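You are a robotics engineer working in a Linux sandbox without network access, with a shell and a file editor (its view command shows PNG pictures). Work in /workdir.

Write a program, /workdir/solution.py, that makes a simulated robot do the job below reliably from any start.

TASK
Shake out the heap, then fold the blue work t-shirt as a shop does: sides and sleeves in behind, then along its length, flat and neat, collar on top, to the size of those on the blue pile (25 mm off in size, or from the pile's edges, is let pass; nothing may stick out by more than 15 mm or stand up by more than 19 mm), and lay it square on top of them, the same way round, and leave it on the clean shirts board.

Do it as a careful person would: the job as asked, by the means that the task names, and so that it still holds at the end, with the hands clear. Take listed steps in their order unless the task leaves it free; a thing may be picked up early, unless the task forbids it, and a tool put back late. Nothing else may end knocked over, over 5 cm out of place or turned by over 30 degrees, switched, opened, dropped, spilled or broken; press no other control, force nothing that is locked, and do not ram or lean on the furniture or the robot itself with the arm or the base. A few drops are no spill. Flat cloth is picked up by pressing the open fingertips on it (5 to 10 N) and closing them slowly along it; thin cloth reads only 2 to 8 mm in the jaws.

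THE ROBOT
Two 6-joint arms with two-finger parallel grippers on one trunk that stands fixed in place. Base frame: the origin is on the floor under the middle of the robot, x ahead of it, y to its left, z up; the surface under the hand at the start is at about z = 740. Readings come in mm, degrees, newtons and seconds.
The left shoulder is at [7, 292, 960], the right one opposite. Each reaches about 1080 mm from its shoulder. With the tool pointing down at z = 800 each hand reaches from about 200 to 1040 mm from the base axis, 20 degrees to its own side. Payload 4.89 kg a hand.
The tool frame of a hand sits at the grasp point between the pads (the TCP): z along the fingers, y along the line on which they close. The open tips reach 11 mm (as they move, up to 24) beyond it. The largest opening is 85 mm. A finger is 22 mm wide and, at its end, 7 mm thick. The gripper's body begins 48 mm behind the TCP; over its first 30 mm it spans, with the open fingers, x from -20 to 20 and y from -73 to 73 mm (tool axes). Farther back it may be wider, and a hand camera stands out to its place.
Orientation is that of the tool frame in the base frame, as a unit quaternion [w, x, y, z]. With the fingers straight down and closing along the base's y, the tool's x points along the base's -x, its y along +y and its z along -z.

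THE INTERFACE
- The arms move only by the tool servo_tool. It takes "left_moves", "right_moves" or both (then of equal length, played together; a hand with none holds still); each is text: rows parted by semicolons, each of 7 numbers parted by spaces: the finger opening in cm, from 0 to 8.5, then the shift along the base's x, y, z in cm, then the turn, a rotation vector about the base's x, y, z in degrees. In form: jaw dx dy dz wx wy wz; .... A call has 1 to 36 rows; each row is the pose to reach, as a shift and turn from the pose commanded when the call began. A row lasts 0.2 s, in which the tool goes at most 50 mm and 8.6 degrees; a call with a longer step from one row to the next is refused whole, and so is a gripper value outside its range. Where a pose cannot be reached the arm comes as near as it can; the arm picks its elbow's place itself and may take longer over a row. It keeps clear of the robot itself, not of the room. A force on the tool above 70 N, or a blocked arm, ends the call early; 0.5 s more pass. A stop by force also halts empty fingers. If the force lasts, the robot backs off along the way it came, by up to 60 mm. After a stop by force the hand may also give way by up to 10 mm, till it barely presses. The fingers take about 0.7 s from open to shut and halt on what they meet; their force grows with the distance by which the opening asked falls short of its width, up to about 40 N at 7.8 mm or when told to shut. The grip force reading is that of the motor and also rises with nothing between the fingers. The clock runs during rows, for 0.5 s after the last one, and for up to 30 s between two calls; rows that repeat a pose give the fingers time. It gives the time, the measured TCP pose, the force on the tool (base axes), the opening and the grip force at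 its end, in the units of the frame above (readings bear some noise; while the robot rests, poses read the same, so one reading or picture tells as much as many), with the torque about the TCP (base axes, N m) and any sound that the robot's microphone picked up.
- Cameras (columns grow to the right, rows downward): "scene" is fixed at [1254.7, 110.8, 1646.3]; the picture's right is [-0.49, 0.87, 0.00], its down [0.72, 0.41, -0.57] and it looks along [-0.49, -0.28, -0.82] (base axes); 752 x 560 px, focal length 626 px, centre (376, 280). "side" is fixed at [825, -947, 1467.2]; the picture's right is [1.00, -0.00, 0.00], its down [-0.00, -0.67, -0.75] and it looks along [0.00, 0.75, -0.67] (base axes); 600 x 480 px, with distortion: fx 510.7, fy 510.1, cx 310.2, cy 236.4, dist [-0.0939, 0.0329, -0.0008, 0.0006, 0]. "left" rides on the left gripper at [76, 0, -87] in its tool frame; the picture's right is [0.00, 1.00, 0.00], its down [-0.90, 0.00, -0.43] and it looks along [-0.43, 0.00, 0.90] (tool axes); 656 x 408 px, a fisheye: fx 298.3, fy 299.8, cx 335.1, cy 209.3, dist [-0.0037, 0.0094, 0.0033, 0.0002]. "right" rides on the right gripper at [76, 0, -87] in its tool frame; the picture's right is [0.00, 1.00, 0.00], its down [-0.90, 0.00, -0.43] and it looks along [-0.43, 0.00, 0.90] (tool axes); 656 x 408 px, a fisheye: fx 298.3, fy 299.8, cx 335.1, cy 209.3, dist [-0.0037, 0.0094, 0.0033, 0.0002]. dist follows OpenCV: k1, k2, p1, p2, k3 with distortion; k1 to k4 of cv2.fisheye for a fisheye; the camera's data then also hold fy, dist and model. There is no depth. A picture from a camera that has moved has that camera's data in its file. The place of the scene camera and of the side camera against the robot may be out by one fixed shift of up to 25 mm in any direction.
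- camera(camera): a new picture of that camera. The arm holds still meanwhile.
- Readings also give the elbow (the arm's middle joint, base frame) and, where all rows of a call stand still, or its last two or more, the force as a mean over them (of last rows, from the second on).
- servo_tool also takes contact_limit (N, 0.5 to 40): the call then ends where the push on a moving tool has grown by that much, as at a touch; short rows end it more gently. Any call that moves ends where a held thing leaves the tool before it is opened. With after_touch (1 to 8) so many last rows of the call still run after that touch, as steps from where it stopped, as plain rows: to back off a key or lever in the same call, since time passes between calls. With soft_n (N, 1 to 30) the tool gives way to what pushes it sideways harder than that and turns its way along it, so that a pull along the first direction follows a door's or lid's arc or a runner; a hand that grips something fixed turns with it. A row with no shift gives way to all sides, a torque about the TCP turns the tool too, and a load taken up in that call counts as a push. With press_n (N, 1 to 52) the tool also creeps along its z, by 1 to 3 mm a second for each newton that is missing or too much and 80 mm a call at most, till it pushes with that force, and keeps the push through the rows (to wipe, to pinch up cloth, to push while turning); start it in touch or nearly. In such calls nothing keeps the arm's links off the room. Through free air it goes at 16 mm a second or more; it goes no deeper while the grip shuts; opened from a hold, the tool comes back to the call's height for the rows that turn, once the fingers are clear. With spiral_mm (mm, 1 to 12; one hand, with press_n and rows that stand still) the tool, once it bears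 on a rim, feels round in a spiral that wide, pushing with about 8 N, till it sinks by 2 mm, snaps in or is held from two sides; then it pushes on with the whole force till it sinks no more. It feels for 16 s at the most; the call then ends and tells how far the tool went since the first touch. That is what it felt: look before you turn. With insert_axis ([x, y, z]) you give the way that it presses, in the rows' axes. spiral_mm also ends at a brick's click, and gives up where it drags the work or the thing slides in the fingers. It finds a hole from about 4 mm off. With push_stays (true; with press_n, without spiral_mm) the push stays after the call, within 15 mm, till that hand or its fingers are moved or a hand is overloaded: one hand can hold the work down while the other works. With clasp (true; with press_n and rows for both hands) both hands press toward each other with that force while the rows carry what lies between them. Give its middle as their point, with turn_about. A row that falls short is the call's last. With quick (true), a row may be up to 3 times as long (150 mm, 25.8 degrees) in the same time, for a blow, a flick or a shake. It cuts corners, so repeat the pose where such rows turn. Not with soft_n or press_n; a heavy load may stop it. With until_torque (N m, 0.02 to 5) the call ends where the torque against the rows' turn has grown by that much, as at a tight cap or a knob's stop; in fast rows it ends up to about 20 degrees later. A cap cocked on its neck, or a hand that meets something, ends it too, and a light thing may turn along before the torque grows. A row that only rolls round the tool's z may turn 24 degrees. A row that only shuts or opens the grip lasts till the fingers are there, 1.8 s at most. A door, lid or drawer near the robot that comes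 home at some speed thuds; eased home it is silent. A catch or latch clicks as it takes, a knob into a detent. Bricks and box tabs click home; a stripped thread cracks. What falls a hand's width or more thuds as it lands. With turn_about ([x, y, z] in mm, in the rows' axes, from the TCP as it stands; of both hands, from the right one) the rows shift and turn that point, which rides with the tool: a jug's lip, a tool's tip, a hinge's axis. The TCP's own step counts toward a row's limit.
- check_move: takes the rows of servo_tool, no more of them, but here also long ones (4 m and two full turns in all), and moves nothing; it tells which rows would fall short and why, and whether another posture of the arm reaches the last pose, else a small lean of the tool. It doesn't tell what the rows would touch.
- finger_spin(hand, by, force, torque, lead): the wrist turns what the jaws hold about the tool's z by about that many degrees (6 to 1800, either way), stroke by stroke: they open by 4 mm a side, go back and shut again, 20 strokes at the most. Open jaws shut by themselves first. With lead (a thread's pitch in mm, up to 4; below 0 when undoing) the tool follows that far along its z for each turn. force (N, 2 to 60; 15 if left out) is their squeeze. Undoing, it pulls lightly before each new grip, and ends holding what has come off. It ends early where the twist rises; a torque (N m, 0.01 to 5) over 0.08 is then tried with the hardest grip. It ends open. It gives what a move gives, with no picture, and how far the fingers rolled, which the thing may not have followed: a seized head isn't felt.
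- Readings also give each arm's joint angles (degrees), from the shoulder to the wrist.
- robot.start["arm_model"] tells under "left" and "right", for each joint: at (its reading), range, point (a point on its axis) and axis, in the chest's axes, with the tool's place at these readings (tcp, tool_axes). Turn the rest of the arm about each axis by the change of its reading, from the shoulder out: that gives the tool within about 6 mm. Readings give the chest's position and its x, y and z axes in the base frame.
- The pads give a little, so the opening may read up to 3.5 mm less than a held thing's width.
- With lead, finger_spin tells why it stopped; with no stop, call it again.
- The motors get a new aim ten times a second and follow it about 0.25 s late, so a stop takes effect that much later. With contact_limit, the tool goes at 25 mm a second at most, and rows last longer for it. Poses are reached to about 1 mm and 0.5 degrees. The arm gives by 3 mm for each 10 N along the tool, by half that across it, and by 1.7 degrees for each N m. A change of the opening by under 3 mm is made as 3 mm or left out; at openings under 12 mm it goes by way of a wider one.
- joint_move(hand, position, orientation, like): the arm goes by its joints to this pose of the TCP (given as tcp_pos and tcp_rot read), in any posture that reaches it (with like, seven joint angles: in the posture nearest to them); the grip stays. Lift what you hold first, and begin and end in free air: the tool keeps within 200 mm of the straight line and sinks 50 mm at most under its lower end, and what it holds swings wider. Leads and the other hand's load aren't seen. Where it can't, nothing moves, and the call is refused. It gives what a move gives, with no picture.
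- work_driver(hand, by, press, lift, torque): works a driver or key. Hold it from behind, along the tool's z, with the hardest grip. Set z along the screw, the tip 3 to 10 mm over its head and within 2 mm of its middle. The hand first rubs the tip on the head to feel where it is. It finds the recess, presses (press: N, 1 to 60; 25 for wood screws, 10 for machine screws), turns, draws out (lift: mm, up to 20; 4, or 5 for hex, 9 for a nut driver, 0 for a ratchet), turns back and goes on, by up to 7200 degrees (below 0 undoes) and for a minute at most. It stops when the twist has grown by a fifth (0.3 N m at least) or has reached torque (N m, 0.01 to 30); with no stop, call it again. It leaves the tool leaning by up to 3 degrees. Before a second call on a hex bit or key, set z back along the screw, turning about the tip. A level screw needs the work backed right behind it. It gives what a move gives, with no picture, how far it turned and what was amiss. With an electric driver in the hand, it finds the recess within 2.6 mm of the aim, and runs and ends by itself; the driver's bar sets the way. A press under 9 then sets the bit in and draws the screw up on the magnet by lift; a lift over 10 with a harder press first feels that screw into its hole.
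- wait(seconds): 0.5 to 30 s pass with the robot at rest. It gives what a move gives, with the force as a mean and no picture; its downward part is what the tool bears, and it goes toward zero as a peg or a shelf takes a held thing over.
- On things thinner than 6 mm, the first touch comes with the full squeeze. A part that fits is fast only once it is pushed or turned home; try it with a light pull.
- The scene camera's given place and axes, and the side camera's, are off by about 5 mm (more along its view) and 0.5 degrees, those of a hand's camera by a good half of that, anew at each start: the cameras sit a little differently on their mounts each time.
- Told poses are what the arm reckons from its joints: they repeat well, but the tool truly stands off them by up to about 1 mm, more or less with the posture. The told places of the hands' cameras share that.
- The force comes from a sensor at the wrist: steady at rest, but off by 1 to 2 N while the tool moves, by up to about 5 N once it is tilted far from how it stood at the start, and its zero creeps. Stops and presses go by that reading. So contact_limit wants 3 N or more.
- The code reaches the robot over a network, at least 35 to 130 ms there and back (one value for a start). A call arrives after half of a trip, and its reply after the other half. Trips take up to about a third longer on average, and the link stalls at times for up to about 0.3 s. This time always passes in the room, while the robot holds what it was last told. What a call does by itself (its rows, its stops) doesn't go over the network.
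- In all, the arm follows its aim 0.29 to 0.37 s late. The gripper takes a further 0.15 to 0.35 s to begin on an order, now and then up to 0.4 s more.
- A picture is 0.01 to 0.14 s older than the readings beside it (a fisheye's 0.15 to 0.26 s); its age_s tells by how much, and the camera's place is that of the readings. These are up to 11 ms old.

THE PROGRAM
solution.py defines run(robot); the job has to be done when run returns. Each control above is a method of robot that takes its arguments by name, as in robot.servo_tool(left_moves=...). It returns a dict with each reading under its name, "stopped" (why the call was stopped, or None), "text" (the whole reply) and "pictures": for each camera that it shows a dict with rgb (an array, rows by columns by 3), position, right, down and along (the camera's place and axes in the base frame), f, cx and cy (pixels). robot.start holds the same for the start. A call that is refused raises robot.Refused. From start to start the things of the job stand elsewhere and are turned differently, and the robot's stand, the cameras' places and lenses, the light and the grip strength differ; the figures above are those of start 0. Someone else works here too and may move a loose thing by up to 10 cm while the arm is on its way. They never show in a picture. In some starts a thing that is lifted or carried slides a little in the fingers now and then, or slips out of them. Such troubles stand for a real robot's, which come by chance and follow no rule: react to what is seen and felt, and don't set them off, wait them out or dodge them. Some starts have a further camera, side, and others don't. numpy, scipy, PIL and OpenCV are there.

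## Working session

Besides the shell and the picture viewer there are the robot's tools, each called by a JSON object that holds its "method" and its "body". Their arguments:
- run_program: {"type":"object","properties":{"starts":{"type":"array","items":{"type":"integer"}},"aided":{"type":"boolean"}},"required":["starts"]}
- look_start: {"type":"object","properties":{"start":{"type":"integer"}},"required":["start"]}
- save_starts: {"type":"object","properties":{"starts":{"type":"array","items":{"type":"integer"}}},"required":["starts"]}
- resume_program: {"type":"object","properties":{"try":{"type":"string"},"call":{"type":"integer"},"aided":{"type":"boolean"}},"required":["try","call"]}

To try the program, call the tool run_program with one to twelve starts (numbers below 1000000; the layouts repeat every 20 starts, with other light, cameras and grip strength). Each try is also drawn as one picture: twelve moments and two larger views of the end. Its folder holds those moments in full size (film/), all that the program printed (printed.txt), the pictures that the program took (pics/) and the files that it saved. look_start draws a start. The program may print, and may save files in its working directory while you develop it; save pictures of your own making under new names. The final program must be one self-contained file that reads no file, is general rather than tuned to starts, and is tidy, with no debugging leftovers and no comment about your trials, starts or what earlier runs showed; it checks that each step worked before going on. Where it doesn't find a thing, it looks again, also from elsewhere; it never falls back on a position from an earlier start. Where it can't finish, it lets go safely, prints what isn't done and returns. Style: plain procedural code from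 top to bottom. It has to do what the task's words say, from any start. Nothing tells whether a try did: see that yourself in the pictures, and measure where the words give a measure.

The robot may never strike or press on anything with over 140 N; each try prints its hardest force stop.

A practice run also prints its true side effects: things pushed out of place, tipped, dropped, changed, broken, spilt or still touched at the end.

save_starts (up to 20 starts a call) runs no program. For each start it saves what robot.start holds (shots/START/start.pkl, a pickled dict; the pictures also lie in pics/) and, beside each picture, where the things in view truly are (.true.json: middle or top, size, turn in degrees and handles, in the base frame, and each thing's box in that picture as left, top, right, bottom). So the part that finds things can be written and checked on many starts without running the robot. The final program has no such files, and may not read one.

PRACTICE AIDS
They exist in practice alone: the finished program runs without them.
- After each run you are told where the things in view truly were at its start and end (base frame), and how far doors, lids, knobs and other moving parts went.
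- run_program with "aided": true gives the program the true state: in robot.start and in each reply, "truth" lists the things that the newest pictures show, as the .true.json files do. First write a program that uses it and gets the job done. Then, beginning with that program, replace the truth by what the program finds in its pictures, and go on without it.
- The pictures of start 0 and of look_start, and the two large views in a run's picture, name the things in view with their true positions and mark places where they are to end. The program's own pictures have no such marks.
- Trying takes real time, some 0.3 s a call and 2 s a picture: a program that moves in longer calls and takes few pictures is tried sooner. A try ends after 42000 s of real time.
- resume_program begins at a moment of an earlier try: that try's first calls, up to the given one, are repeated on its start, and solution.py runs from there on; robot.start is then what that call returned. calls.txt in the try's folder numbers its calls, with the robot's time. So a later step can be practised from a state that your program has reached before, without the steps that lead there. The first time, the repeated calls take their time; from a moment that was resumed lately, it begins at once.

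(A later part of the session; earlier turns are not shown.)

```bash
cd /workdir; ls; ls dev sim runs | head -120; wc -l dev/prog.py dev/dbg.py
```

```text
dev
pics
runs
shots
sim
solution.py
start0
v
dev:
c1.py
c2.py
dbg.py
e1.py
e2.py
e3.py
e4.py
geo.py
kin.py
lib0.py
lib1.py
mk.sh
mock.py
mont.py
prog.py
prog_011.py
prog_013.py
rm.py
stereo.py
story.py
tops.py
x7.py
x8.py
x9.py

runs:
002_start0
003_start1
003_start2
003_start3
003_start4
004_start2
004_start5
005_start8
006_start0
006_start1
006_start10
006_start11
006_start2
006_start3
006_start4
006_start5
006_start6
006_start7
006_start8
006_start9
007_start100
007_start103
007_start104
007_start109
007_start112
007_start113
007_start114
007_start115
007_start116
007_start117
007_start118
007_start119
008_start100
008_start109
008_start112
008_start114
009_start100
009_start109
009_start112
009_start114
009_start120
009_start129
009_start132
009_start134
010_start109
010_start113
010_start132
011_start100
011_start103
011_start104
011_start109
011_start112
011_start113
011_start114
011_start115
011_start116
011_start117
011_start118
011_start119
012_start200
012_start201
012_start203
012_start207
012_start208
012_start209
012_start212
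012_start213
012_start214
012_start215
012_start216
012_start218
013_start220
013_start221
013_start222
013_start223
013_start224
013_start225
013_start226
013_start228
013_start229
013_start230
013_start231
013_start232

sim:
cfg.py
cloth.py
fin.py
heap1_0.npy
heap1_1.npy
heap1_2.npy
heap1_3.npy
jit.py
 1103 dev/prog.py
   60 dev/dbg.py
 1163 total
```

```bash
cd /workdir; sed -n 1,420p dev/prog.py
```

```text
"""Shake out a heaped t-shirt, fold it as a shop does and lay it on the folded pile.

Lengths are in mm and angles in degrees, all in the base frame.
"""
from types import SimpleNamespace

import cv2
import numpy as np
from scipy import ndimage
from scipy.optimize import least_squares
from scipy.spatial.transform import Rotation

HANDS = ("left", "right")
SIDE = {"left": 1, "right": -1}
OTHER = {"left": "right", "right": "left"}
X, Y, Z = np.eye(3)
TABLE = 740.0

# The arms: first joint, reach of upper arm and forearm, fingertips beyond the TCP.
BASE = {hand: np.array([60.0, 420.0 * SIDE[hand], 960.0]) for hand in HANDS}
REACH = 805.0
TIP = 24.0
DOWN = np.diag([-1.0, 1.0, -1.0])

# The cut of the shirt, as (across from its middle, down from the collar).
OUTLINE = np.array([(0, 13), (25, 11.5), (45, 8), (60, 4), (75, -5), (90, 8), (110, 18), (210, 62)])
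NECK, HALF_HEM, SHIRT_LENGTH = 150.0, 237.0, 688.0
COLLAR_TIPS = 14.0     # too thin to show in a folded shirt's outline
BOARD = np.array([300.0, 390.0])

# With its sides folded in, the shirt is to lie in a lane with this heading from hem to collar,
# the fold across it at this y: both hands then reach all the way from there to the pile.
LANE_YAW, FOLD_Y = 82.0, 355.0
TAPER = 30.0           # the hem is folded narrower, so that it stays hidden under the chest

# Pictures are redrawn as maps of the table with this grid.
CELL = 2.5
CORNER = np.array([480.0, -760.0])
GRID = (CORNER + CELL * np.moveaxis(np.mgrid[:308, :608], 0, -1)).astype(np.float32)

PINCH = 36.0      # opening from which flat cloth is pinched; half of it ends up in the jaws
PATIENCE = 520.0  # seconds after which the shirt is not spread out anew

S = SimpleNamespace()   # the robot, its last reply and what has been measured so far


class Setback(Exception):
    """A step did not work out."""


# ---------------------------------------------------------------- geometry

def vec(*values):
    return np.array(values, float)


def unit(v):
    return v / max(np.linalg.norm(v), 1e-9)


def heading(angle):
    return vec(np.cos(np.radians(angle)), np.sin(np.radians(angle)))


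def azimuth(v):
    return np.degrees(np.arctan2(v[1], v[0]))


def wrap(angle):
    return (angle + 180) % 360 - 180


def left_of(v):
    return vec(-v[1], v[0])


def turn(x, y, z):
    return cv2.Rodrigues(np.radians(vec(x, y, z)))[0]


# ---------------------------------------------------------------- arms

def spot(x, y, height, az=0.0, lean=(0, 0), jaw=0.0):
    """A waypoint: the fingertips' place and height over the table, the heading across the
    jaws, the tool's lean towards x and y, and the opening."""
    return vec(x, y, height, az, lean[0], lean[1], jaw)


def changed(base, shift=(0, 0, 0), jaw=None):
    return np.r_[base[:3] + shift, base[3:6], base[6] if jaw is None else jaw]


def stretch(hand, tcp, axes):
    """How far upper arm and forearm have to reach for this tool pose."""
    z = axes[:, 2]
    wrist = tcp - 242 * z - BASE[hand]
    offset = np.degrees(np.arcsin(134 / max(np.hypot(wrist[0], wrist[1]), 135)))
    out = heading(azimuth(wrist) + SIDE[hand] * offset)
    wrist = wrist - 100 * unit(vec(-z[2] * out[0], -z[2] * out[1], z[:2] @ out))
    return np.hypot(wrist[:2] @ out, wrist[2])


def leaning_pose(way, lean):
    axes = turn(lean[1], -lean[0], 0) @ turn(0, 0, way[3]) @ DOWN
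    return way[:3] + TABLE * Z - TIP * axes[:, 2], axes


def needed_lean(hand, way, towards, most):
    """The least further lean in this direction with which the hand reaches the waypoint."""
    def reaches(angle):
        return stretch(hand, *leaning_pose(way, way[4:6] + angle * towards)) < REACH
    if reaches(0):
        return 0.0
    low, high = 0.0, most
    if not reaches(high):
        return None
    while high - low > 0.3:
        middle = (low + high) / 2
        low, high = (low, middle) if reaches(middle) else (middle, high)
    return high


def tool_pose(hand, way):
    """The pose for a waypoint: a far one is reached by leaning outward, or nearly reached."""
    outward = unit(way[:2] - BASE[hand][:2])
    most = max(np.interp(way[2], (0, 300, 900), (50, 80, 115)) - way[4:6] @ outward, 0)
    for short in range(0, 30, 2):
        near = changed(way, np.r_[-short * outward, 0])
        lean = needed_lean(hand, near, outward, most)
        if lean is not None:
            return leaning_pose(near, way[4:6] + lean * outward)
    raise Setback(f"a place is out of the {hand} hand's reach")


def measured(hand):
    w, x, y, z = S.last[hand + "_tcp_rot"]
    return vec(*S.last[hand + "_tcp_pos"]), Rotation.from_quat([x, y, z, w]).as_matrix()


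def here(hand):
    """The waypoint at which the hand stands."""
    tcp, axes = measured(hand)
    tips = tcp + TIP * axes[:, 2] - TABLE * Z
    lean = np.degrees(np.arccos(np.clip(-axes[2, 2], -1, 1))) * unit(axes[:2, 2])
    az = azimuth(-(turn(-lean[1], lean[0], 0) @ axes)[:, 0])
    outward = azimuth(tips - BASE[hand])
    return spot(*tips, outward + wrap(az - outward), lean, S.jaw[hand])


def send(rows, **options):
    """Play rows of (opening, shift, turn) for one hand or both."""
    moves = {hand + "_moves": "; ".join(
        " ".join(f"{value:.3f}" for value in (row[0] / 10, *row[1:4] / 10, *row[4:]))
        for row in np.array(rows[hand], float)) for hand in rows}
    try:
        S.last = S.robot.servo_tool(**moves, **options)
    except S.robot.Refused as refusal:
        note("REFUSED", refusal)  # DBG
        S.last = {**S.robot.wait(seconds=0.5), "stopped": "refused"}
    for hand in rows:
        S.jaw[hand] = rows[hand][-1][0]
    log(options)  # DBG
    stop = S.last["stopped"] or ""
    if "limit" in stop or "blocked" in stop:
        raise Setback("a hand met something hard")


def sample(paths, step):
    """Tool poses along the hands' paths, a row apart, and the leg that each belongs to."""
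    spin = 8.3 if step <= 48 else min(24.0, step / 4)
    poses = {hand: [(*measured(hand), S.jaw[hand])] for hand in paths}
    start = {hand: here(hand) for hand in paths}
    legs = [0]
    for leg in range(max(map(len, paths.values()))):
        goal = {hand: path[min(leg, len(path) - 1)] for hand, path in paths.items()}
        span = max(max(np.linalg.norm((goal[hand] - start[hand])[:3]) / step,
                       np.linalg.norm((goal[hand] - start[hand])[3:6]) / spin) for hand in paths)
        count = max(1, int(np.ceil(span)))
        for share in np.arange(1, count + 1) / count:
            aim = {hand: tool_pose(hand, start[hand] + share * (goal[hand] - start[hand]))
                   for hand in paths}
            jump = {hand: (aim[hand][0] - poses[hand][-1][0], np.degrees(
                cv2.Rodrigues(aim[hand][1] @ poses[hand][-1][1].T)[0].ravel())) for hand in paths}
            parts = max(1, *(int(np.ceil(max(np.linalg.norm(shift) / (49 if step <= 48 else 140),
                                             np.linalg.norm(angle) / (8.5 if step <= 48 else 25))))
                             for shift, angle in jump.values()))
            for hand, (shift, angle) in jump.items():
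                tcp, axes, _ = poses[hand][-1]
                poses[hand] += [(tcp + shift * k / parts, turn(*angle * k / parts) @ axes,
                                 goal[hand][6]) for k in range(1, parts + 1)]
            legs += [leg] * parts
        start = goal
    return poses, legs


def move(step=45.0, rest=0, **paths):
    """Take the hands through their waypoints together, at `step` mm a row at most."""
    for _ in range(5):
        poses, legs = sample(paths, step)
        whole = len(legs) <= 37
        rows = {}
        for hand, ((tcp0, axes0, _), *ahead) in poses.items():
            ahead = (ahead + ahead[-1:] * rest)[:36]
            turns = Rotation.from_matrix([axes @ axes0.T for _, axes, _ in ahead])
            rows[hand] = [(jaw, *tcp - tcp0, *angle) for (tcp, _, jaw), angle
                          in zip(ahead, turns.as_rotvec(degrees=True))]
        send(rows, **({"quick": True} if step > 48 else {}))
        off = sum(np.linalg.norm(vec(*(pose[0] for pose in poses[hand])) - measured(hand)[0], axis=1)
                  for hand in paths)
        if whole and off[-1] < 25 and not S.last["stopped"]:
            return
        leg = legs[min(int(off[:37].argmin()) + 1, len(legs) - 1)]
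        paths = {hand: path[min(leg, len(path) - 1):] for hand, path in paths.items()}
    raise Setback("an arm did not get to its place")


def work_jaws(openings, **options):
    """Step each hand's fingers through its openings; the hair of a shift keeps each row short."""
    send({hand: [(opening, *0.6 * (k % 2 - 0.5) * measured(hand)[1][:, 0], 0, 0, 0)
                 for k, opening in enumerate(openings[hand])] for hand in openings}, **options)


def holds(hand):
    return S.jaw[hand] == 0 and S.last[hand + "_width"] > 0.8


def check_hold(*hands):
    for hand in hands:
        if not holds(hand):
            raise Setback(f"the {hand} hand lost the cloth")


def shake(hands, depth):
    send({hand: [(0, 0, 0, -depth * low, 0, 0, 0) for low in (1, 0, 1, 0, 0, 0)] for hand in hands},
         quick=True)
    check_hold(*hands)


def let_go(*hands, opening=40.0, back=45.0):
    """Open the fingers and draw them straight out of the cloth."""
    send({hand: [(opening, 0, 0, 0, 0, 0, 0)] + [(opening, *-back * share * measured(hand)[1][:, 2], 0, 0, 0)
                                                  for share in (0.25, 0.6, 1)] for hand in hands})


def pinch_spot(hand, place, az, opening=PINCH, tilt=0.0, level=0.0):
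    """Both fingertips just over cloth at this level; the tool may only tilt across the jaws."""
    across = heading(az) * np.sign(heading(az) @ (place - BASE[hand][:2]))
    way = spot(*place, level + 4 - 0.0011 * opening ** 2, az, tilt * across, opening)
    lean = needed_lean(hand, changed(way, 20 * Z), across, 36 - tilt)
    if lean is None:
        raise Setback(f"the cloth is out of the {hand} hand's reach")
    tilt += lean
    return spot(*place, way[2] + 11 * abs(np.sin(np.radians(tilt))), az, tilt * across, opening)


def pinch(**grips):
    """Pinch flat cloth; each grip begins with a place and the heading of the ridge."""
    down = {hand: pinch_spot(hand, *grip) for hand, grip in grips.items()}
    move(70, **{hand: [changed(way, up * Z) for up in (80, 30, 8, 0)] for hand, way in down.items()})
    for _ in range(2):
        shares = np.r_[1, np.linspace(1, 0, 1 + round(max(way[6] for way in down.values()) / 6))]
        work_jaws({hand: way[6] * shares for hand, way in down.items()}, press_n=VAR.get("force", 7))
        send({hand: [(0, 0, 0, 0.7 * k, 0, 0, 0) for k in range(1, 6)] for hand in down})
        down = {hand: way for hand, way in down.items() if not holds(hand)}
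        if not down:
            return
        move(**{hand: [changed(way, 15 * Z, jaw=0), changed(way, 16 * Z), changed(way, 17 * Z),
                       changed(way, 18 * Z), way] for hand, way in down.items()})
    raise Setback("the fingers did not catch the cloth")


# ---------------------------------------------------------------- seeing

def redraw(picture, points):
    """The colours that a hand camera's picture has at these points of the room."""
    frame = np.array([picture["right"], picture["down"], picture["along"]], np.float32)
    x, y, z = np.moveaxis((np.float32(points) - np.float32(picture["position"])) @ frame.T, -1, 0)
    radius = np.hypot(x, y) + 1e-6
    angle = np.arctan2(radius, z)
    scale = angle * np.polyval(np.float32([*picture["dist"][::-1], 1]), angle * angle) / radius
    columns, rows = picture["cx"] + picture["f"] * x * scale, picture["cy"] + picture["fy"] * y * scale
    return np.float32(cv2.remap(np.ascontiguousarray(picture["rgb"]), np.float32(columns),
                                np.float32(rows), cv2.INTER_LINEAR))


def blur(values, radius):
    return cv2.GaussianBlur(values, (0, 0), radius)


def relative(rgb):
    """Colours taken relative to the bright, plain table or wall behind things."""
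    some = rgb[::4, ::4].reshape(-1, 3)
    light = some.min(axis=1)
    return rgb / np.maximum(np.median(some[light >= 0.6 * np.percentile(light, 90)], axis=0), 1)


def colours(picture, height=0.0):
    """A picture as a map of the level plane at this height over the table."""
    return relative(redraw(picture, np.dstack([GRID, np.full(GRID.shape[:2], TABLE + height, np.float32)])))


def photo(hand):
    reply = S.robot.camera(camera=hand)
    log("photo " + hand, reply)  # DBG
    return {**reply["pictures"][hand], "position": vec(*reply["pictures"][hand]["position"])}


def blueness(tone):
    return (tone[..., 2] - tone[..., 0]) / (tone[..., 2] + tone[..., 0] + 0.1)


def cloth_in(tone):
    """Where the blue cloth is; the arms' light blue caps are brighter than it."""
    blue = blueness(tone) > 0.135
    caps = cv2.morphologyEx(np.uint8((blueness(tone) > 0.2) & (tone[..., 1] > 1.05)),
                            cv2.MORPH_OPEN, np.ones((5, 5), np.uint8))
    return blue & (cv2.dilate(caps, np.ones((15, 15), np.uint8)) == 0) & (tone[..., 2] > 0.2)


def patches(mask, least=4000.0):
    """The mask's connected patches with their holes filled, largest first."""
    mask = cv2.morphologyEx(np.uint8(mask), cv2.MORPH_OPEN, np.ones((3, 3), np.uint8))
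    rims = cv2.findContours(mask, cv2.RETR_EXTERNAL, cv2.CHAIN_APPROX_NONE)[0]
    rims = sorted((rim for rim in rims if cv2.contourArea(rim) * CELL ** 2 > least),
                  key=cv2.contourArea, reverse=True)
    return [cv2.drawContours(np.zeros_like(mask), [rim], 0, 1, -1) > 0 for rim in rims]


def area(mask):
    return np.count_nonzero(mask) * CELL ** 2


def rim_of(patch):
    rim = max(cv2.findContours(np.uint8(patch), cv2.RETR_EXTERNAL, cv2.CHAIN_APPROX_NONE)[0], key=len)
    return CORNER + CELL * rim[:, 0, ::-1]


def depth_map(patch):
    """How far inside the patch each cell lies; below zero outside."""
    inside, outside = (cv2.distanceTransform(np.uint8(part), cv2.DIST_L2, 5) for part in (patch, ~patch))
    return CELL * np.where(patch, inside - 0.5, 0.5 - outside)


def read(values, points):
    cells = np.moveaxis((np.asarray(points) - CORNER) / CELL, -1, 0)
    return ndimage.map_coordinates(values, cells, order=1, mode="nearest")


def weave(picture):
    """A picture of the fine grain of things, and of where the dark fingers do not hide them."""
    tone = relative(np.float32(picture["rgb"]))
    grey = np.log(tone.mean(axis=-1) + 0.04)
    clear = cv2.erode(np.float32((blur(blueness(tone), 1) > 0.1) | (tone[..., 1] > 0.6)), np.ones((5, 5)))
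    grain = np.tanh((blur(grey, 0.7) - blur(grey, 3)) / 0.015)
    return {**picture, "rgb": np.dstack([grain * clear, clear])}


def relief(pictures, middle, yaw, size, levels):
    """Points on the surface within a rectangle: at each, the level at which the pictures agree."""
    along, across = np.meshgrid(*(np.arange(-side / 2, side / 2, 1.5) for side in size), indexing="ij")
    plane = middle + along[..., None] * heading(yaw) + across[..., None] * left_of(heading(yaw))
    weaves = [weave(picture) for picture in pictures]
    agreement = []
    for level in levels:
        points = np.dstack([plane, np.full(along.shape, TABLE + level)])
        grain, clear = np.moveaxis([redraw(picture, points) for picture in weaves], -1, 0)
        count = clear.sum(axis=0)
        agreement.append(blur(grain.sum(axis=0) ** 2 - (grain ** 2).sum(axis=0), 5)
                         / (blur((count - 1).clip(0) * (grain ** 2).sum(axis=0), 5) + 0.1))
    heights = ndimage.median_filter(levels[np.argmax(agreement, axis=0)], 9)
    sure = np.max(agreement, axis=0) > 0.35
    chart(np.where(sure, heights, np.nan))  # DBG
    if sure.mean() < 0.3:
        raise Setback("the pictures do not show the cloth's height")
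    return plane[sure], heights[sure]


def close_views(hand, middle, yaw, level):
    """Four pictures from just above a folded shirt."""
    ahead = -SIDE[hand] * heading(yaw)
    pictures = []
    for along, across in ((15, -55), (15, 55), (-125, 55), (-125, -55)):
        place = middle + along * ahead + across * left_of(ahead)
        move(75, rest=2, **{hand: [spot(*place, level + 220, azimuth(ahead), jaw=85)]})
        pictures.append(photo(hand))
    return pictures


def over_table(y):
    """A waypoint from which a hand's camera overlooks the table at y."""
    return spot(S.edge + 20, y, 440, 0, (20, 0), 85)


def see_shirt(overhang=-3.0, **views):
    """Go to the hands' lookouts and return the shirt's patch and the colour map."""
    move(75, rest=2, **{hand: [over_table(y)] for hand, y in views.items()})
    for _ in range(2):
        maps = [colours(photo(hand)) for hand in views]
        nearer = np.abs(GRID[..., 1:] - vec(*views.values())).argmin(axis=-1)
        tone = np.where(nearer[..., None] == 0, maps[0], maps[-1])
        on_table = (GRID[..., 0] > S.edge + 3) | (GRID[..., 0] > S.edge - overhang) & (tone[..., 2] > 0.55)
        found = patches(cloth_in(tone) & on_table & (GRID[..., 1] > S.clear))
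        if found:
            show(tone, found[0])  # DBG
            return found[0], tone
        move(75, rest=2, **{hand: [changed(over_table(y), 60 * Z)] for hand, y in views.items()})
    raise Setback("the shirt is not in sight")


def end_of(patch, towards, inset=22.0):
    """A place just inside the patch's end in this direction."""
    points = GRID[patch].astype(float)
    end = points[(points @ towards).argmax()]
    inward = unit(points[np.linalg.norm(points - end, axis=1) < 70].mean(axis=0) - end)
    place = end + inset * inward
    place[0] = max(place[0], S.edge + 28)
    mark(place)  # DBG
    return place
```

```bash
cd /workdir; sed -n 420,780p dev/prog.py
```

```text
def lowest_in(picture, axis):
    """The lowest end of the cloth that hangs round the upright line through `axis`: where the
    camera's ray to it crosses the upright plane through that line."""
    eye = picture["position"]
    side = np.r_[left_of(unit(axis - eye[:2])), 0]
    rise, across = CELL * np.mgrid[-20:100, -70:71]
    points = np.r_[axis, eye[2]] + rise[..., None] * Z + across[..., None] * side
    tone = blur(relative(redraw(picture, points)), 0.8)
    cloth = (tone[..., 2] > 1.14 * tone[..., 0] + 0.008) & (tone[..., 0] < 0.4)
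    found = [patch for patch in patches(cloth, 1200) if rise[patch].max() > 40]
    glance(tone, found)  # DBG
    if not found:
        return None
    cloth = np.any(found, axis=0)
    band = cloth & (rise <= rise[cloth].min() + 22)
    parts = ndimage.label(band)[0]
    end = points[parts == parts[band][0]]
    return vec(*end[:, :2].mean(axis=0), end[:, 2].min())


def find_collar(patch):
    """Fit neck and shoulders to the patch's rim: the collar's middle, the way down the shirt,
    and the mean distance by which the rim differs."""
    across = np.linspace(-130, 130, 41)
    down = np.interp(np.abs(across), *OUTLINE.T)
    depth = depth_map(patch)

    def misfit(middle, axis):
        side = axis[..., ::-1] * (-1, 1)
        return read(depth, middle[..., None, :] + across[:, None] * side[..., None, :]
                    + down[:, None] * axis[..., None, :])

    rim = rim_of(patch)
    run = np.r_[0, np.cumsum(np.linalg.norm(np.diff(np.vstack([rim, rim]), axis=0), axis=1))]
    other = rim[np.searchsorted(run, run[:len(rim)] + 1.09 * NECK) % len(rim)]
    middles, chords = (rim + other) / 2, other - rim
    axes = chords[:, ::-1] * (-1, 1) / (np.linalg.norm(chords, axis=1, keepdims=True) + 1e-6)
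    axes[read(depth, middles + 50 * axes) < read(depth, middles - 50 * axes)] *= -1
    middles += 4 * axes
    best = np.minimum(np.abs(misfit(middles, axes)), 15).mean(axis=1).argmin()
    fit = least_squares(lambda p: misfit(p[:2], heading(p[2])), [*middles[best], azimuth(axes[best])],
                        loss="soft_l1", diff_step=1e-3, max_nfev=15)
    error = np.minimum(np.abs(fit.fun), 15).mean()
    note("collar", fit.x.round(), "error", round(error, 2))  # DBG
    mark(*(fit.x[:2] + across[:, None] * left_of(heading(fit.x[2])) + down[:, None] * heading(fit.x[2])), size=0)  # DBG
    return SimpleNamespace(middle=fit.x[:2], axis=heading(fit.x[2]), error=error)


def near_side(axis):
    """The direction across the shirt that points to the robot."""
    return left_of(axis) * np.sign(axis[1])


def shoulder_grip(patch, collar, widest):
    """A grip just inside the near shoulder's edge, at most this far from the shirt's middle."""
    side = near_side(collar.axis)
    for across in np.arange(widest, 85, -10):
        down = np.interp(across, *OUTLINE.T) + np.arange(-45.0, 46)
        line = collar.middle + across * side + down[:, None] * collar.axis
        inside = read(np.float32(patch), np.vstack([line, line[-1] + 22 * side])) > 0.5
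        place = line[inside[:-1].argmax()] + 18 * collar.axis
        if not inside[0] and inside[-2:].all() and place[0] > S.edge + 22:
            mark(place)  # DBG
            return place, azimuth(collar.axis)
    return None


def find_hem_corner(patch, collar):
    """The near corner of the hem, with the directions along the hem and up the side."""
    middle, axis = collar.middle, collar.axis
    rim = rim_of(patch)
    corner = rim[(rim @ (axis + near_side(axis))).argmax()]
    if not 0.85 < np.linalg.norm(corner - middle) / SHIRT_LENGTH < 1.18:
        return None
    ahead = (rim - corner) @ (axis - near_side(axis))
    gap = np.linalg.norm(rim - corner, axis=1)
    lines = []
    for part in (ahead > 0, ahead < 0):
        points = rim[part & (gap > 30) & (gap < 150)]
        if len(points) < 15:
            return None
        dx, dy, x, y = cv2.fitLine(np.float32(points), cv2.DIST_HUBER, 0, 0.01, 0.01).ravel()
        lines.append((vec(x, y), vec(dx, dy) * np.sign(vec(dx, dy) @ (vec(x, y) - corner))))
    (on_hem, hem), (on_side, side) = lines
    if abs(hem @ side) > 0.5:
        return None
    meet = on_hem + hem * np.linalg.solve(np.c_[hem, -side], on_side - on_hem)[0]
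    flaw = max(np.linalg.norm(meet - corner) - 10, 0) + abs(
        np.linalg.norm(meet - middle) - np.hypot(HALF_HEM, SHIRT_LENGTH)) / 2
    note("hem corner", corner.round(), meet.round(), "hem", round(azimuth(hem)), "side", round(azimuth(side)), "from collar", round(np.linalg.norm(meet - middle)), "flaw", round(flaw))  # DBG
    mark(meet, meet + 100 * hem, meet + 100 * side)  # DBG
    return SimpleNamespace(seen=corner, place=meet, hem=hem, side=side, flaw=flaw)


def print_on(patch, tone):
    """The middle of the white print on the shirt's front, if it is in view."""
    white = (depth_map(patch) > 15) & (blueness(tone) < 0.1) & (tone[..., 0] > 0.9)
    return GRID[white].mean(axis=0) if area(white) > 400 else None


def lies_under(hand, place, az):
    """Whether cloth has stayed on the table at the place from which the hand has lifted some."""
    along, across = np.mgrid[-8:15:2, -5:26:2]
    points = place + along[..., None] * heading(az) - across[..., None] * left_of(heading(az))
    picture = photo(hand)
    tone = redraw({**picture, "rgb": relative(np.float32(picture["rgb"]))},
                  np.dstack([points, np.full(along.shape, TABLE)]))
    note("under", (blueness(tone) > 0.135).mean().round(2), np.percentile(blueness(tone), [10, 30, 50, 90]).round(2))  # DBG
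    return np.mean(blueness(tone) > 0.135) > 0.8


def pile_and_rest(tone, start):
    """The blue patch that has the wooden board round it, and the other patches."""
    wood = (blueness(tone) < -0.12) & (tone[..., 0] > 0.8) & (GRID[..., 0] > start)
    beside_wood = cv2.dilate(np.uint8(wood), np.ones((9, 9), np.uint8)) > 0
    found = patches(cloth_in(tone) & (GRID[..., 0] > start))
    touch = [np.count_nonzero(patch & beside_wood) for patch in found]
    if not found or max(touch) < 30:
        return None, found
    return found.pop(int(np.argmax(touch))), found


def box_of(patch, yaw):
    """Middle, heading (the one nearest to `yaw`), length and width of a patch's rectangle."""
    middle, size, angle = cv2.minAreaRect(np.float32(rim_of(patch)))
    quarters = round(wrap(yaw - angle) / 90)
    length, width = size[::-1] if quarters % 2 else size
    return SimpleNamespace(middle=vec(*middle), yaw=wrap(angle + 90 * quarters),
                           length=length + CELL / 2, width=width + CELL / 2)


def pile_from_above(picture, height):
    """The rectangle of the pile's top at this height, headed towards its collar, and its print."""
    tone = colours(picture, height)
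    lit = tone[..., 2] > 0.55
    found = [patch for patch in patches(cloth_in(tone) & lit, 60000)
             if np.linalg.norm(GRID[patch].mean(axis=0) - S.pile.middle) < 170]
    if not found:
        raise Setback("the pile is not in sight")
    show(tone, found[0])  # DBG
    box = box_of(found[0], S.pile.yaw)
    box.length += COLLAR_TIPS
    box.middle += COLLAR_TIPS / 4 * heading(box.yaw)
    box.rim, box.print = rim_of(found[0]), print_on(found[0], tone)
    note("pile", round(height), box.middle.round(1), round(box.yaw, 1), round(box.length), round(box.width), box.print)  # DBG
    return box


def over_pile(back=60.0, **left):
    x, y = S.pile.middle
    move(75, rest=2, right=[spot(min(x + 40 - back, 900), y + 10, 400, 90, jaw=85)], **left)
    return photo("right")


def find_edge(tone):
    """The x at which the table begins."""
    bare = (tone.min(axis=-1) > 0.6)[:, np.abs(GRID[0, :, 1]) < 450].mean(axis=1) > 0.4
    return float(GRID[bare.argmax(), 0, 0])


def survey():
    """Look the table over: its near edge, and where the pile is."""
    for up in (0, 80):
        move(75, rest=2, left=[spot(560, 480, 440 + up, 0, (20, 0), 85)],
             right=[spot(560, -150, 460 + up, 0, (18, 0), 85)])
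        tone = colours(photo("right"))
        S.edge = find_edge(tone)
        pile, rest = pile_and_rest(tone, S.edge + 3)
        if pile is not None:
            show(tone, pile)  # DBG
            return pile
    raise Setback("the pile is not in sight")


def measure_pile(patch):
    """Measure the pile from two places above it, which also gives its height."""
    S.pile = box_of(patch, 0)
    S.pile.middle = S.pile.middle - (20, 0)
    pictures = [over_pile(back) for back in (190, 50)]
    S.pile = pile_from_above(pictures[1], 35)
    top, table = (np.median(relief(pictures, S.pile.middle + shift, 0, (200, 120), np.arange(-20.0, 120, 2))[1])
                  for shift in ((0, 0), (-40, 270)))
    S.rim, S.top = top - 7, top - np.clip(table, -10, 10) + 9
    S.pile = pile_from_above(pictures[1], S.rim)
    S.size = S.pile.length, S.pile.width
    S.clear = S.pile.middle[1] + np.abs(heading(S.pile.yaw)) @ BOARD / 2 + 14
    S.hem_y = max(-90.0, S.clear + 30)
    note("edge", S.edge, "top", S.top, "table", table, "clear", S.clear)  # DBG


# ---------------------------------------------------------------- shaking out

def radial(hand, place):
    return azimuth(place - BASE[hand][:2])


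def grab_heap(patch):
    """Take a handful from the middle of the heap, deeper at each try; returns the hand."""
    depth = blur(depth_map(patch), 8)
    inner = GRID[depth > 0.6 * depth.max()]
    place = inner[(np.linalg.norm(inner - GRID[patch].mean(axis=0), axis=1)
                   + 2 * np.maximum(inner[:, 0] - S.edge - 350, 0)).argmin()]
    hand = "right" if np.linalg.norm(place - BASE["right"][:2]) < 990 else "left"
    place = place + 0.07 * (measured(hand)[0][:2] - (110, 0) - place)
    mark(place)  # DBG
    aside = {OTHER[hand]: [over_table(-500 * SIDE[hand])]}
    for height in (75, 45):
        move(70, **aside, **{hand: [spot(*place, up, radial(hand, place), jaw=40)
                                    for up in (180, height + 15, height)]})
        work_jaws({hand: [0] * 5})
        if holds(hand):
            return hand
    pinch(**{hand: (place, radial(hand, place), 50)})
    return hand


def pinch_near_end(patch):
    """Take the end that lies nearest: a sleeve with the left hand, or with the right one a corner
    of the hem, which trails less far. Returns the hand."""
    place = end_of(patch, vec(-1, 0))
    hand = "left" if place[0] < S.edge + 117 else "right"
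    if holds("right"):
        let_go("right", opening=85)
    move(75, **{hand: [over_table(place[1])], OTHER[hand]: [over_table(-560 * SIDE[hand] + 120)]})
    pinch(**{hand: (place, radial(hand, place), 50)})
    return hand


def hanging(hand, height):
    """A waypoint from which the shirt hangs over the table where the other hand gets at it."""
    return spot(S.edge + 60, 100 * SIDE[hand], height, -45 * SIDE[hand])


def facing(hand, place, angle, back, up):
    """A waypoint with the open hand level and pointing at this place, from the hand's own side."""
    az = -SIDE[hand] * angle
    return spot(*place[:2] - back * heading(az), place[2] - TABLE + up, az, 90 * heading(az), 85)


def side_view(hand, place):
    """A waypoint from which the hand's camera sees this place from well to the side."""
    return changed(facing(hand, place, 48, 0, 50), (45, 200 * SIDE[hand], 0))


def sight(hand, axis):
    """The place of the hand's camera and the hanging shirt's lowest end as seen from there."""
    picture = photo(hand)
    return picture["position"], lowest_in(picture, axis)


def take_lowest(hand, drop):
    """Shake the shirt from the other hand, and take the end that then hangs lowest, expected
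    `drop` below it. Returns the distance between the hands."""
    holder = OTHER[hand]
    top = hanging(holder, min(drop + 260, 930))
    end = vec(*top[:2], TABLE + top[2] - drop)
    move(65, **{holder: [top], hand: [changed(side_view(hand, end), (0, 70 * SIDE[hand], 0))]})
    shake([holder], 120)
    bite, depth = 22, 20
    for _ in range(6):
        lift = np.clip(TABLE + 190 - end[2], 0, 940 - top[2])
        top, end = changed(top, lift * Z), vec(*top[:2], max(end[2] + lift, TABLE + 150))
        move(60, rest=2, **{holder: [top], hand: [side_view(hand, end)]})
        check_hold(holder)
        first_eye, first = sight(hand, end[:2])
        if first is None or abs(first[2] - end[2] - 25) > 65:
            end[2] = end[2] + 120 if first is None else first[2] - 15
            continue
        move(65, rest=2, **{hand: [facing(hand, first, 35, 170, 55)]})
        eye, second = sight(hand, first[:2])
        if second is None:
            continue
        share = np.linalg.solve(np.c_[second - eye, first_eye - first][:2], (first_eye - eye)[:2])[0]
        end = eye + np.clip(share, 0.6, 1.5) * (second - eye)
        note("end", end.round(), "share", round(share, 2))  # DBG
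        move(40, **{hand: [facing(hand, end, 35, back, bite) for back in (90, -depth)]})
        peek(hand)  # DBG
        work_jaws({hand: [0] * 5})
        if holds(hand):
            return np.linalg.norm(here(hand)[:3] - here(holder)[:3])
        move(**{hand: [changed(here(hand), jaw=85), facing(hand, end, 35, 170, 24)]})
        bite, depth = bite + 10, 70 - depth
    raise Setback("the shirt's lowest end could not be taken")


def hand_over(hand, length):
    """This hand raises its end of the shirt while the other lowers its own and lets go."""
    giver = OTHER[hand]
    ways = [changed(hanging(hand, 430), (0, -80 * SIDE[hand], 0)), hanging(hand, 640)]
    move(65, **{hand: ways, giver: [spot(S.edge + 60, way[1] + 0.63 * length * SIDE[giver], way[2] + up * length,
                                         -60 * SIDE[giver]) for way, up in zip(ways, (0.55, -0.35))]})
    check_hold(hand)
    let_go(giver, opening=85, back=70)


def shake_out(patch):
    """Pick the shirt up and pass it from hand to hand by its lowest end, until it is held by
    opposite corners. Returns the distance between them."""
    heaped = not holds("right") and area(patch) < 150000
    holder, drop = (grab_heap(patch), 470) if heaped else (pinch_near_end(patch), 740)
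    move(70, **{holder: [changed(here(holder), 220 * Z)]})
    for _ in range(4):
        length = take_lowest(OTHER[holder], drop)
        note("length", round(length))  # DBG
        if length > 570 and drop > 700:
            return length
        holder, drop = OTHER[holder], 740
        hand_over(holder, length)
    raise Setback("the shirt did not come loose")


def lay_down(span):
    """Stretch the shirt between the hands, shake it, draw it up over the table's edge and lower
    it. The hands end without tension between them, or it would jump when let go."""
    def both(*points):
        return {hand: [spot(S.edge + x + lead * (hand == "right"), S.hem_y + gap * (hand == "left"),
                            height, -90 * SIDE[hand]) for x, lead, gap, height in points] for hand in HANDS}

    ways = both((0, 0, span, 590))
    apart = 0.07 * abs(here("left")[2] - here("right")[2])
    for hand in HANDS:
        first = changed(here(hand), max(90 - here(hand)[2], 0) * Z)
        ways[hand][:0] = first, changed((first + ways[hand][0]) / 2, apart * SIDE[hand] * Y)
    move(60, **ways)
    shake(HANDS, 80)
    peek("scene")  # DBG
    tension = (S.last["right_wrist_force"][1] - S.last["left_wrist_force"][1]) / 2
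    slack = span - np.clip(5 * (tension - 1), 0, 70)
    move(45, **both((-35, 0, span, 560), (-35, 0, span, 400), (220, 10, span, 220),
                    (420, 40, (span + slack) / 2, 100), (425, 42, slack, 30)))
    check_hold("right")


def upend():
    """Shake the shirt with the held side nearly upright, so that nothing stays draped over it."""
    move(60, left=[changed(here("left"), 200 * Z), spot(S.edge + 70, 170, 880, -45)],
         right=[changed(here("right"), 60 * Z), spot(S.edge + 70, -15, 340, 90, (0, 60))])
    shake(HANDS, 100)
    peek("scene")  # DBG


def spread_further():
    """Look at the shirt and take the next step towards having it flat, front upward and with its
    collar to the left. Once it is, returns the grips at both ends of its near fold line."""
    if holds("right"):
        patch, tone = see_shirt(left=S.hem_y + 470)
    else:
        patch, tone = see_shirt(left=S.hem_y + 540, right=S.hem_y + 110)
    collar, front = find_collar(patch), print_on(patch, tone) is not None
    note("area", area(patch), "front", front, "turns", S.turns)  # DBG
    lengthwise = collar.error < 6.5 and collar.axis[1] < -0.4 and collar.middle[1] > S.hem_y + 400
    shoulder = shoulder_grip(patch, collar, 190) if lengthwise else None
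    corner = find_hem_corner(patch, collar) if shoulder and not holds("right") else None
    if corner and front and corner.flaw < 35 and collar.error < 3.2 and area(patch) > 235000:
        half = S.size[1] / 2
        hem = corner.place + (HALF_HEM - half + TAPER / 2) * corner.hem + 18 * corner.side
        return shoulder_grip(patch, collar, half + 8) or shoulder, (hem, azimuth(left_of(corner.hem)))
    S.turns += 1
    if shoulder and holds("right"):
        pinch(left=shoulder)
```

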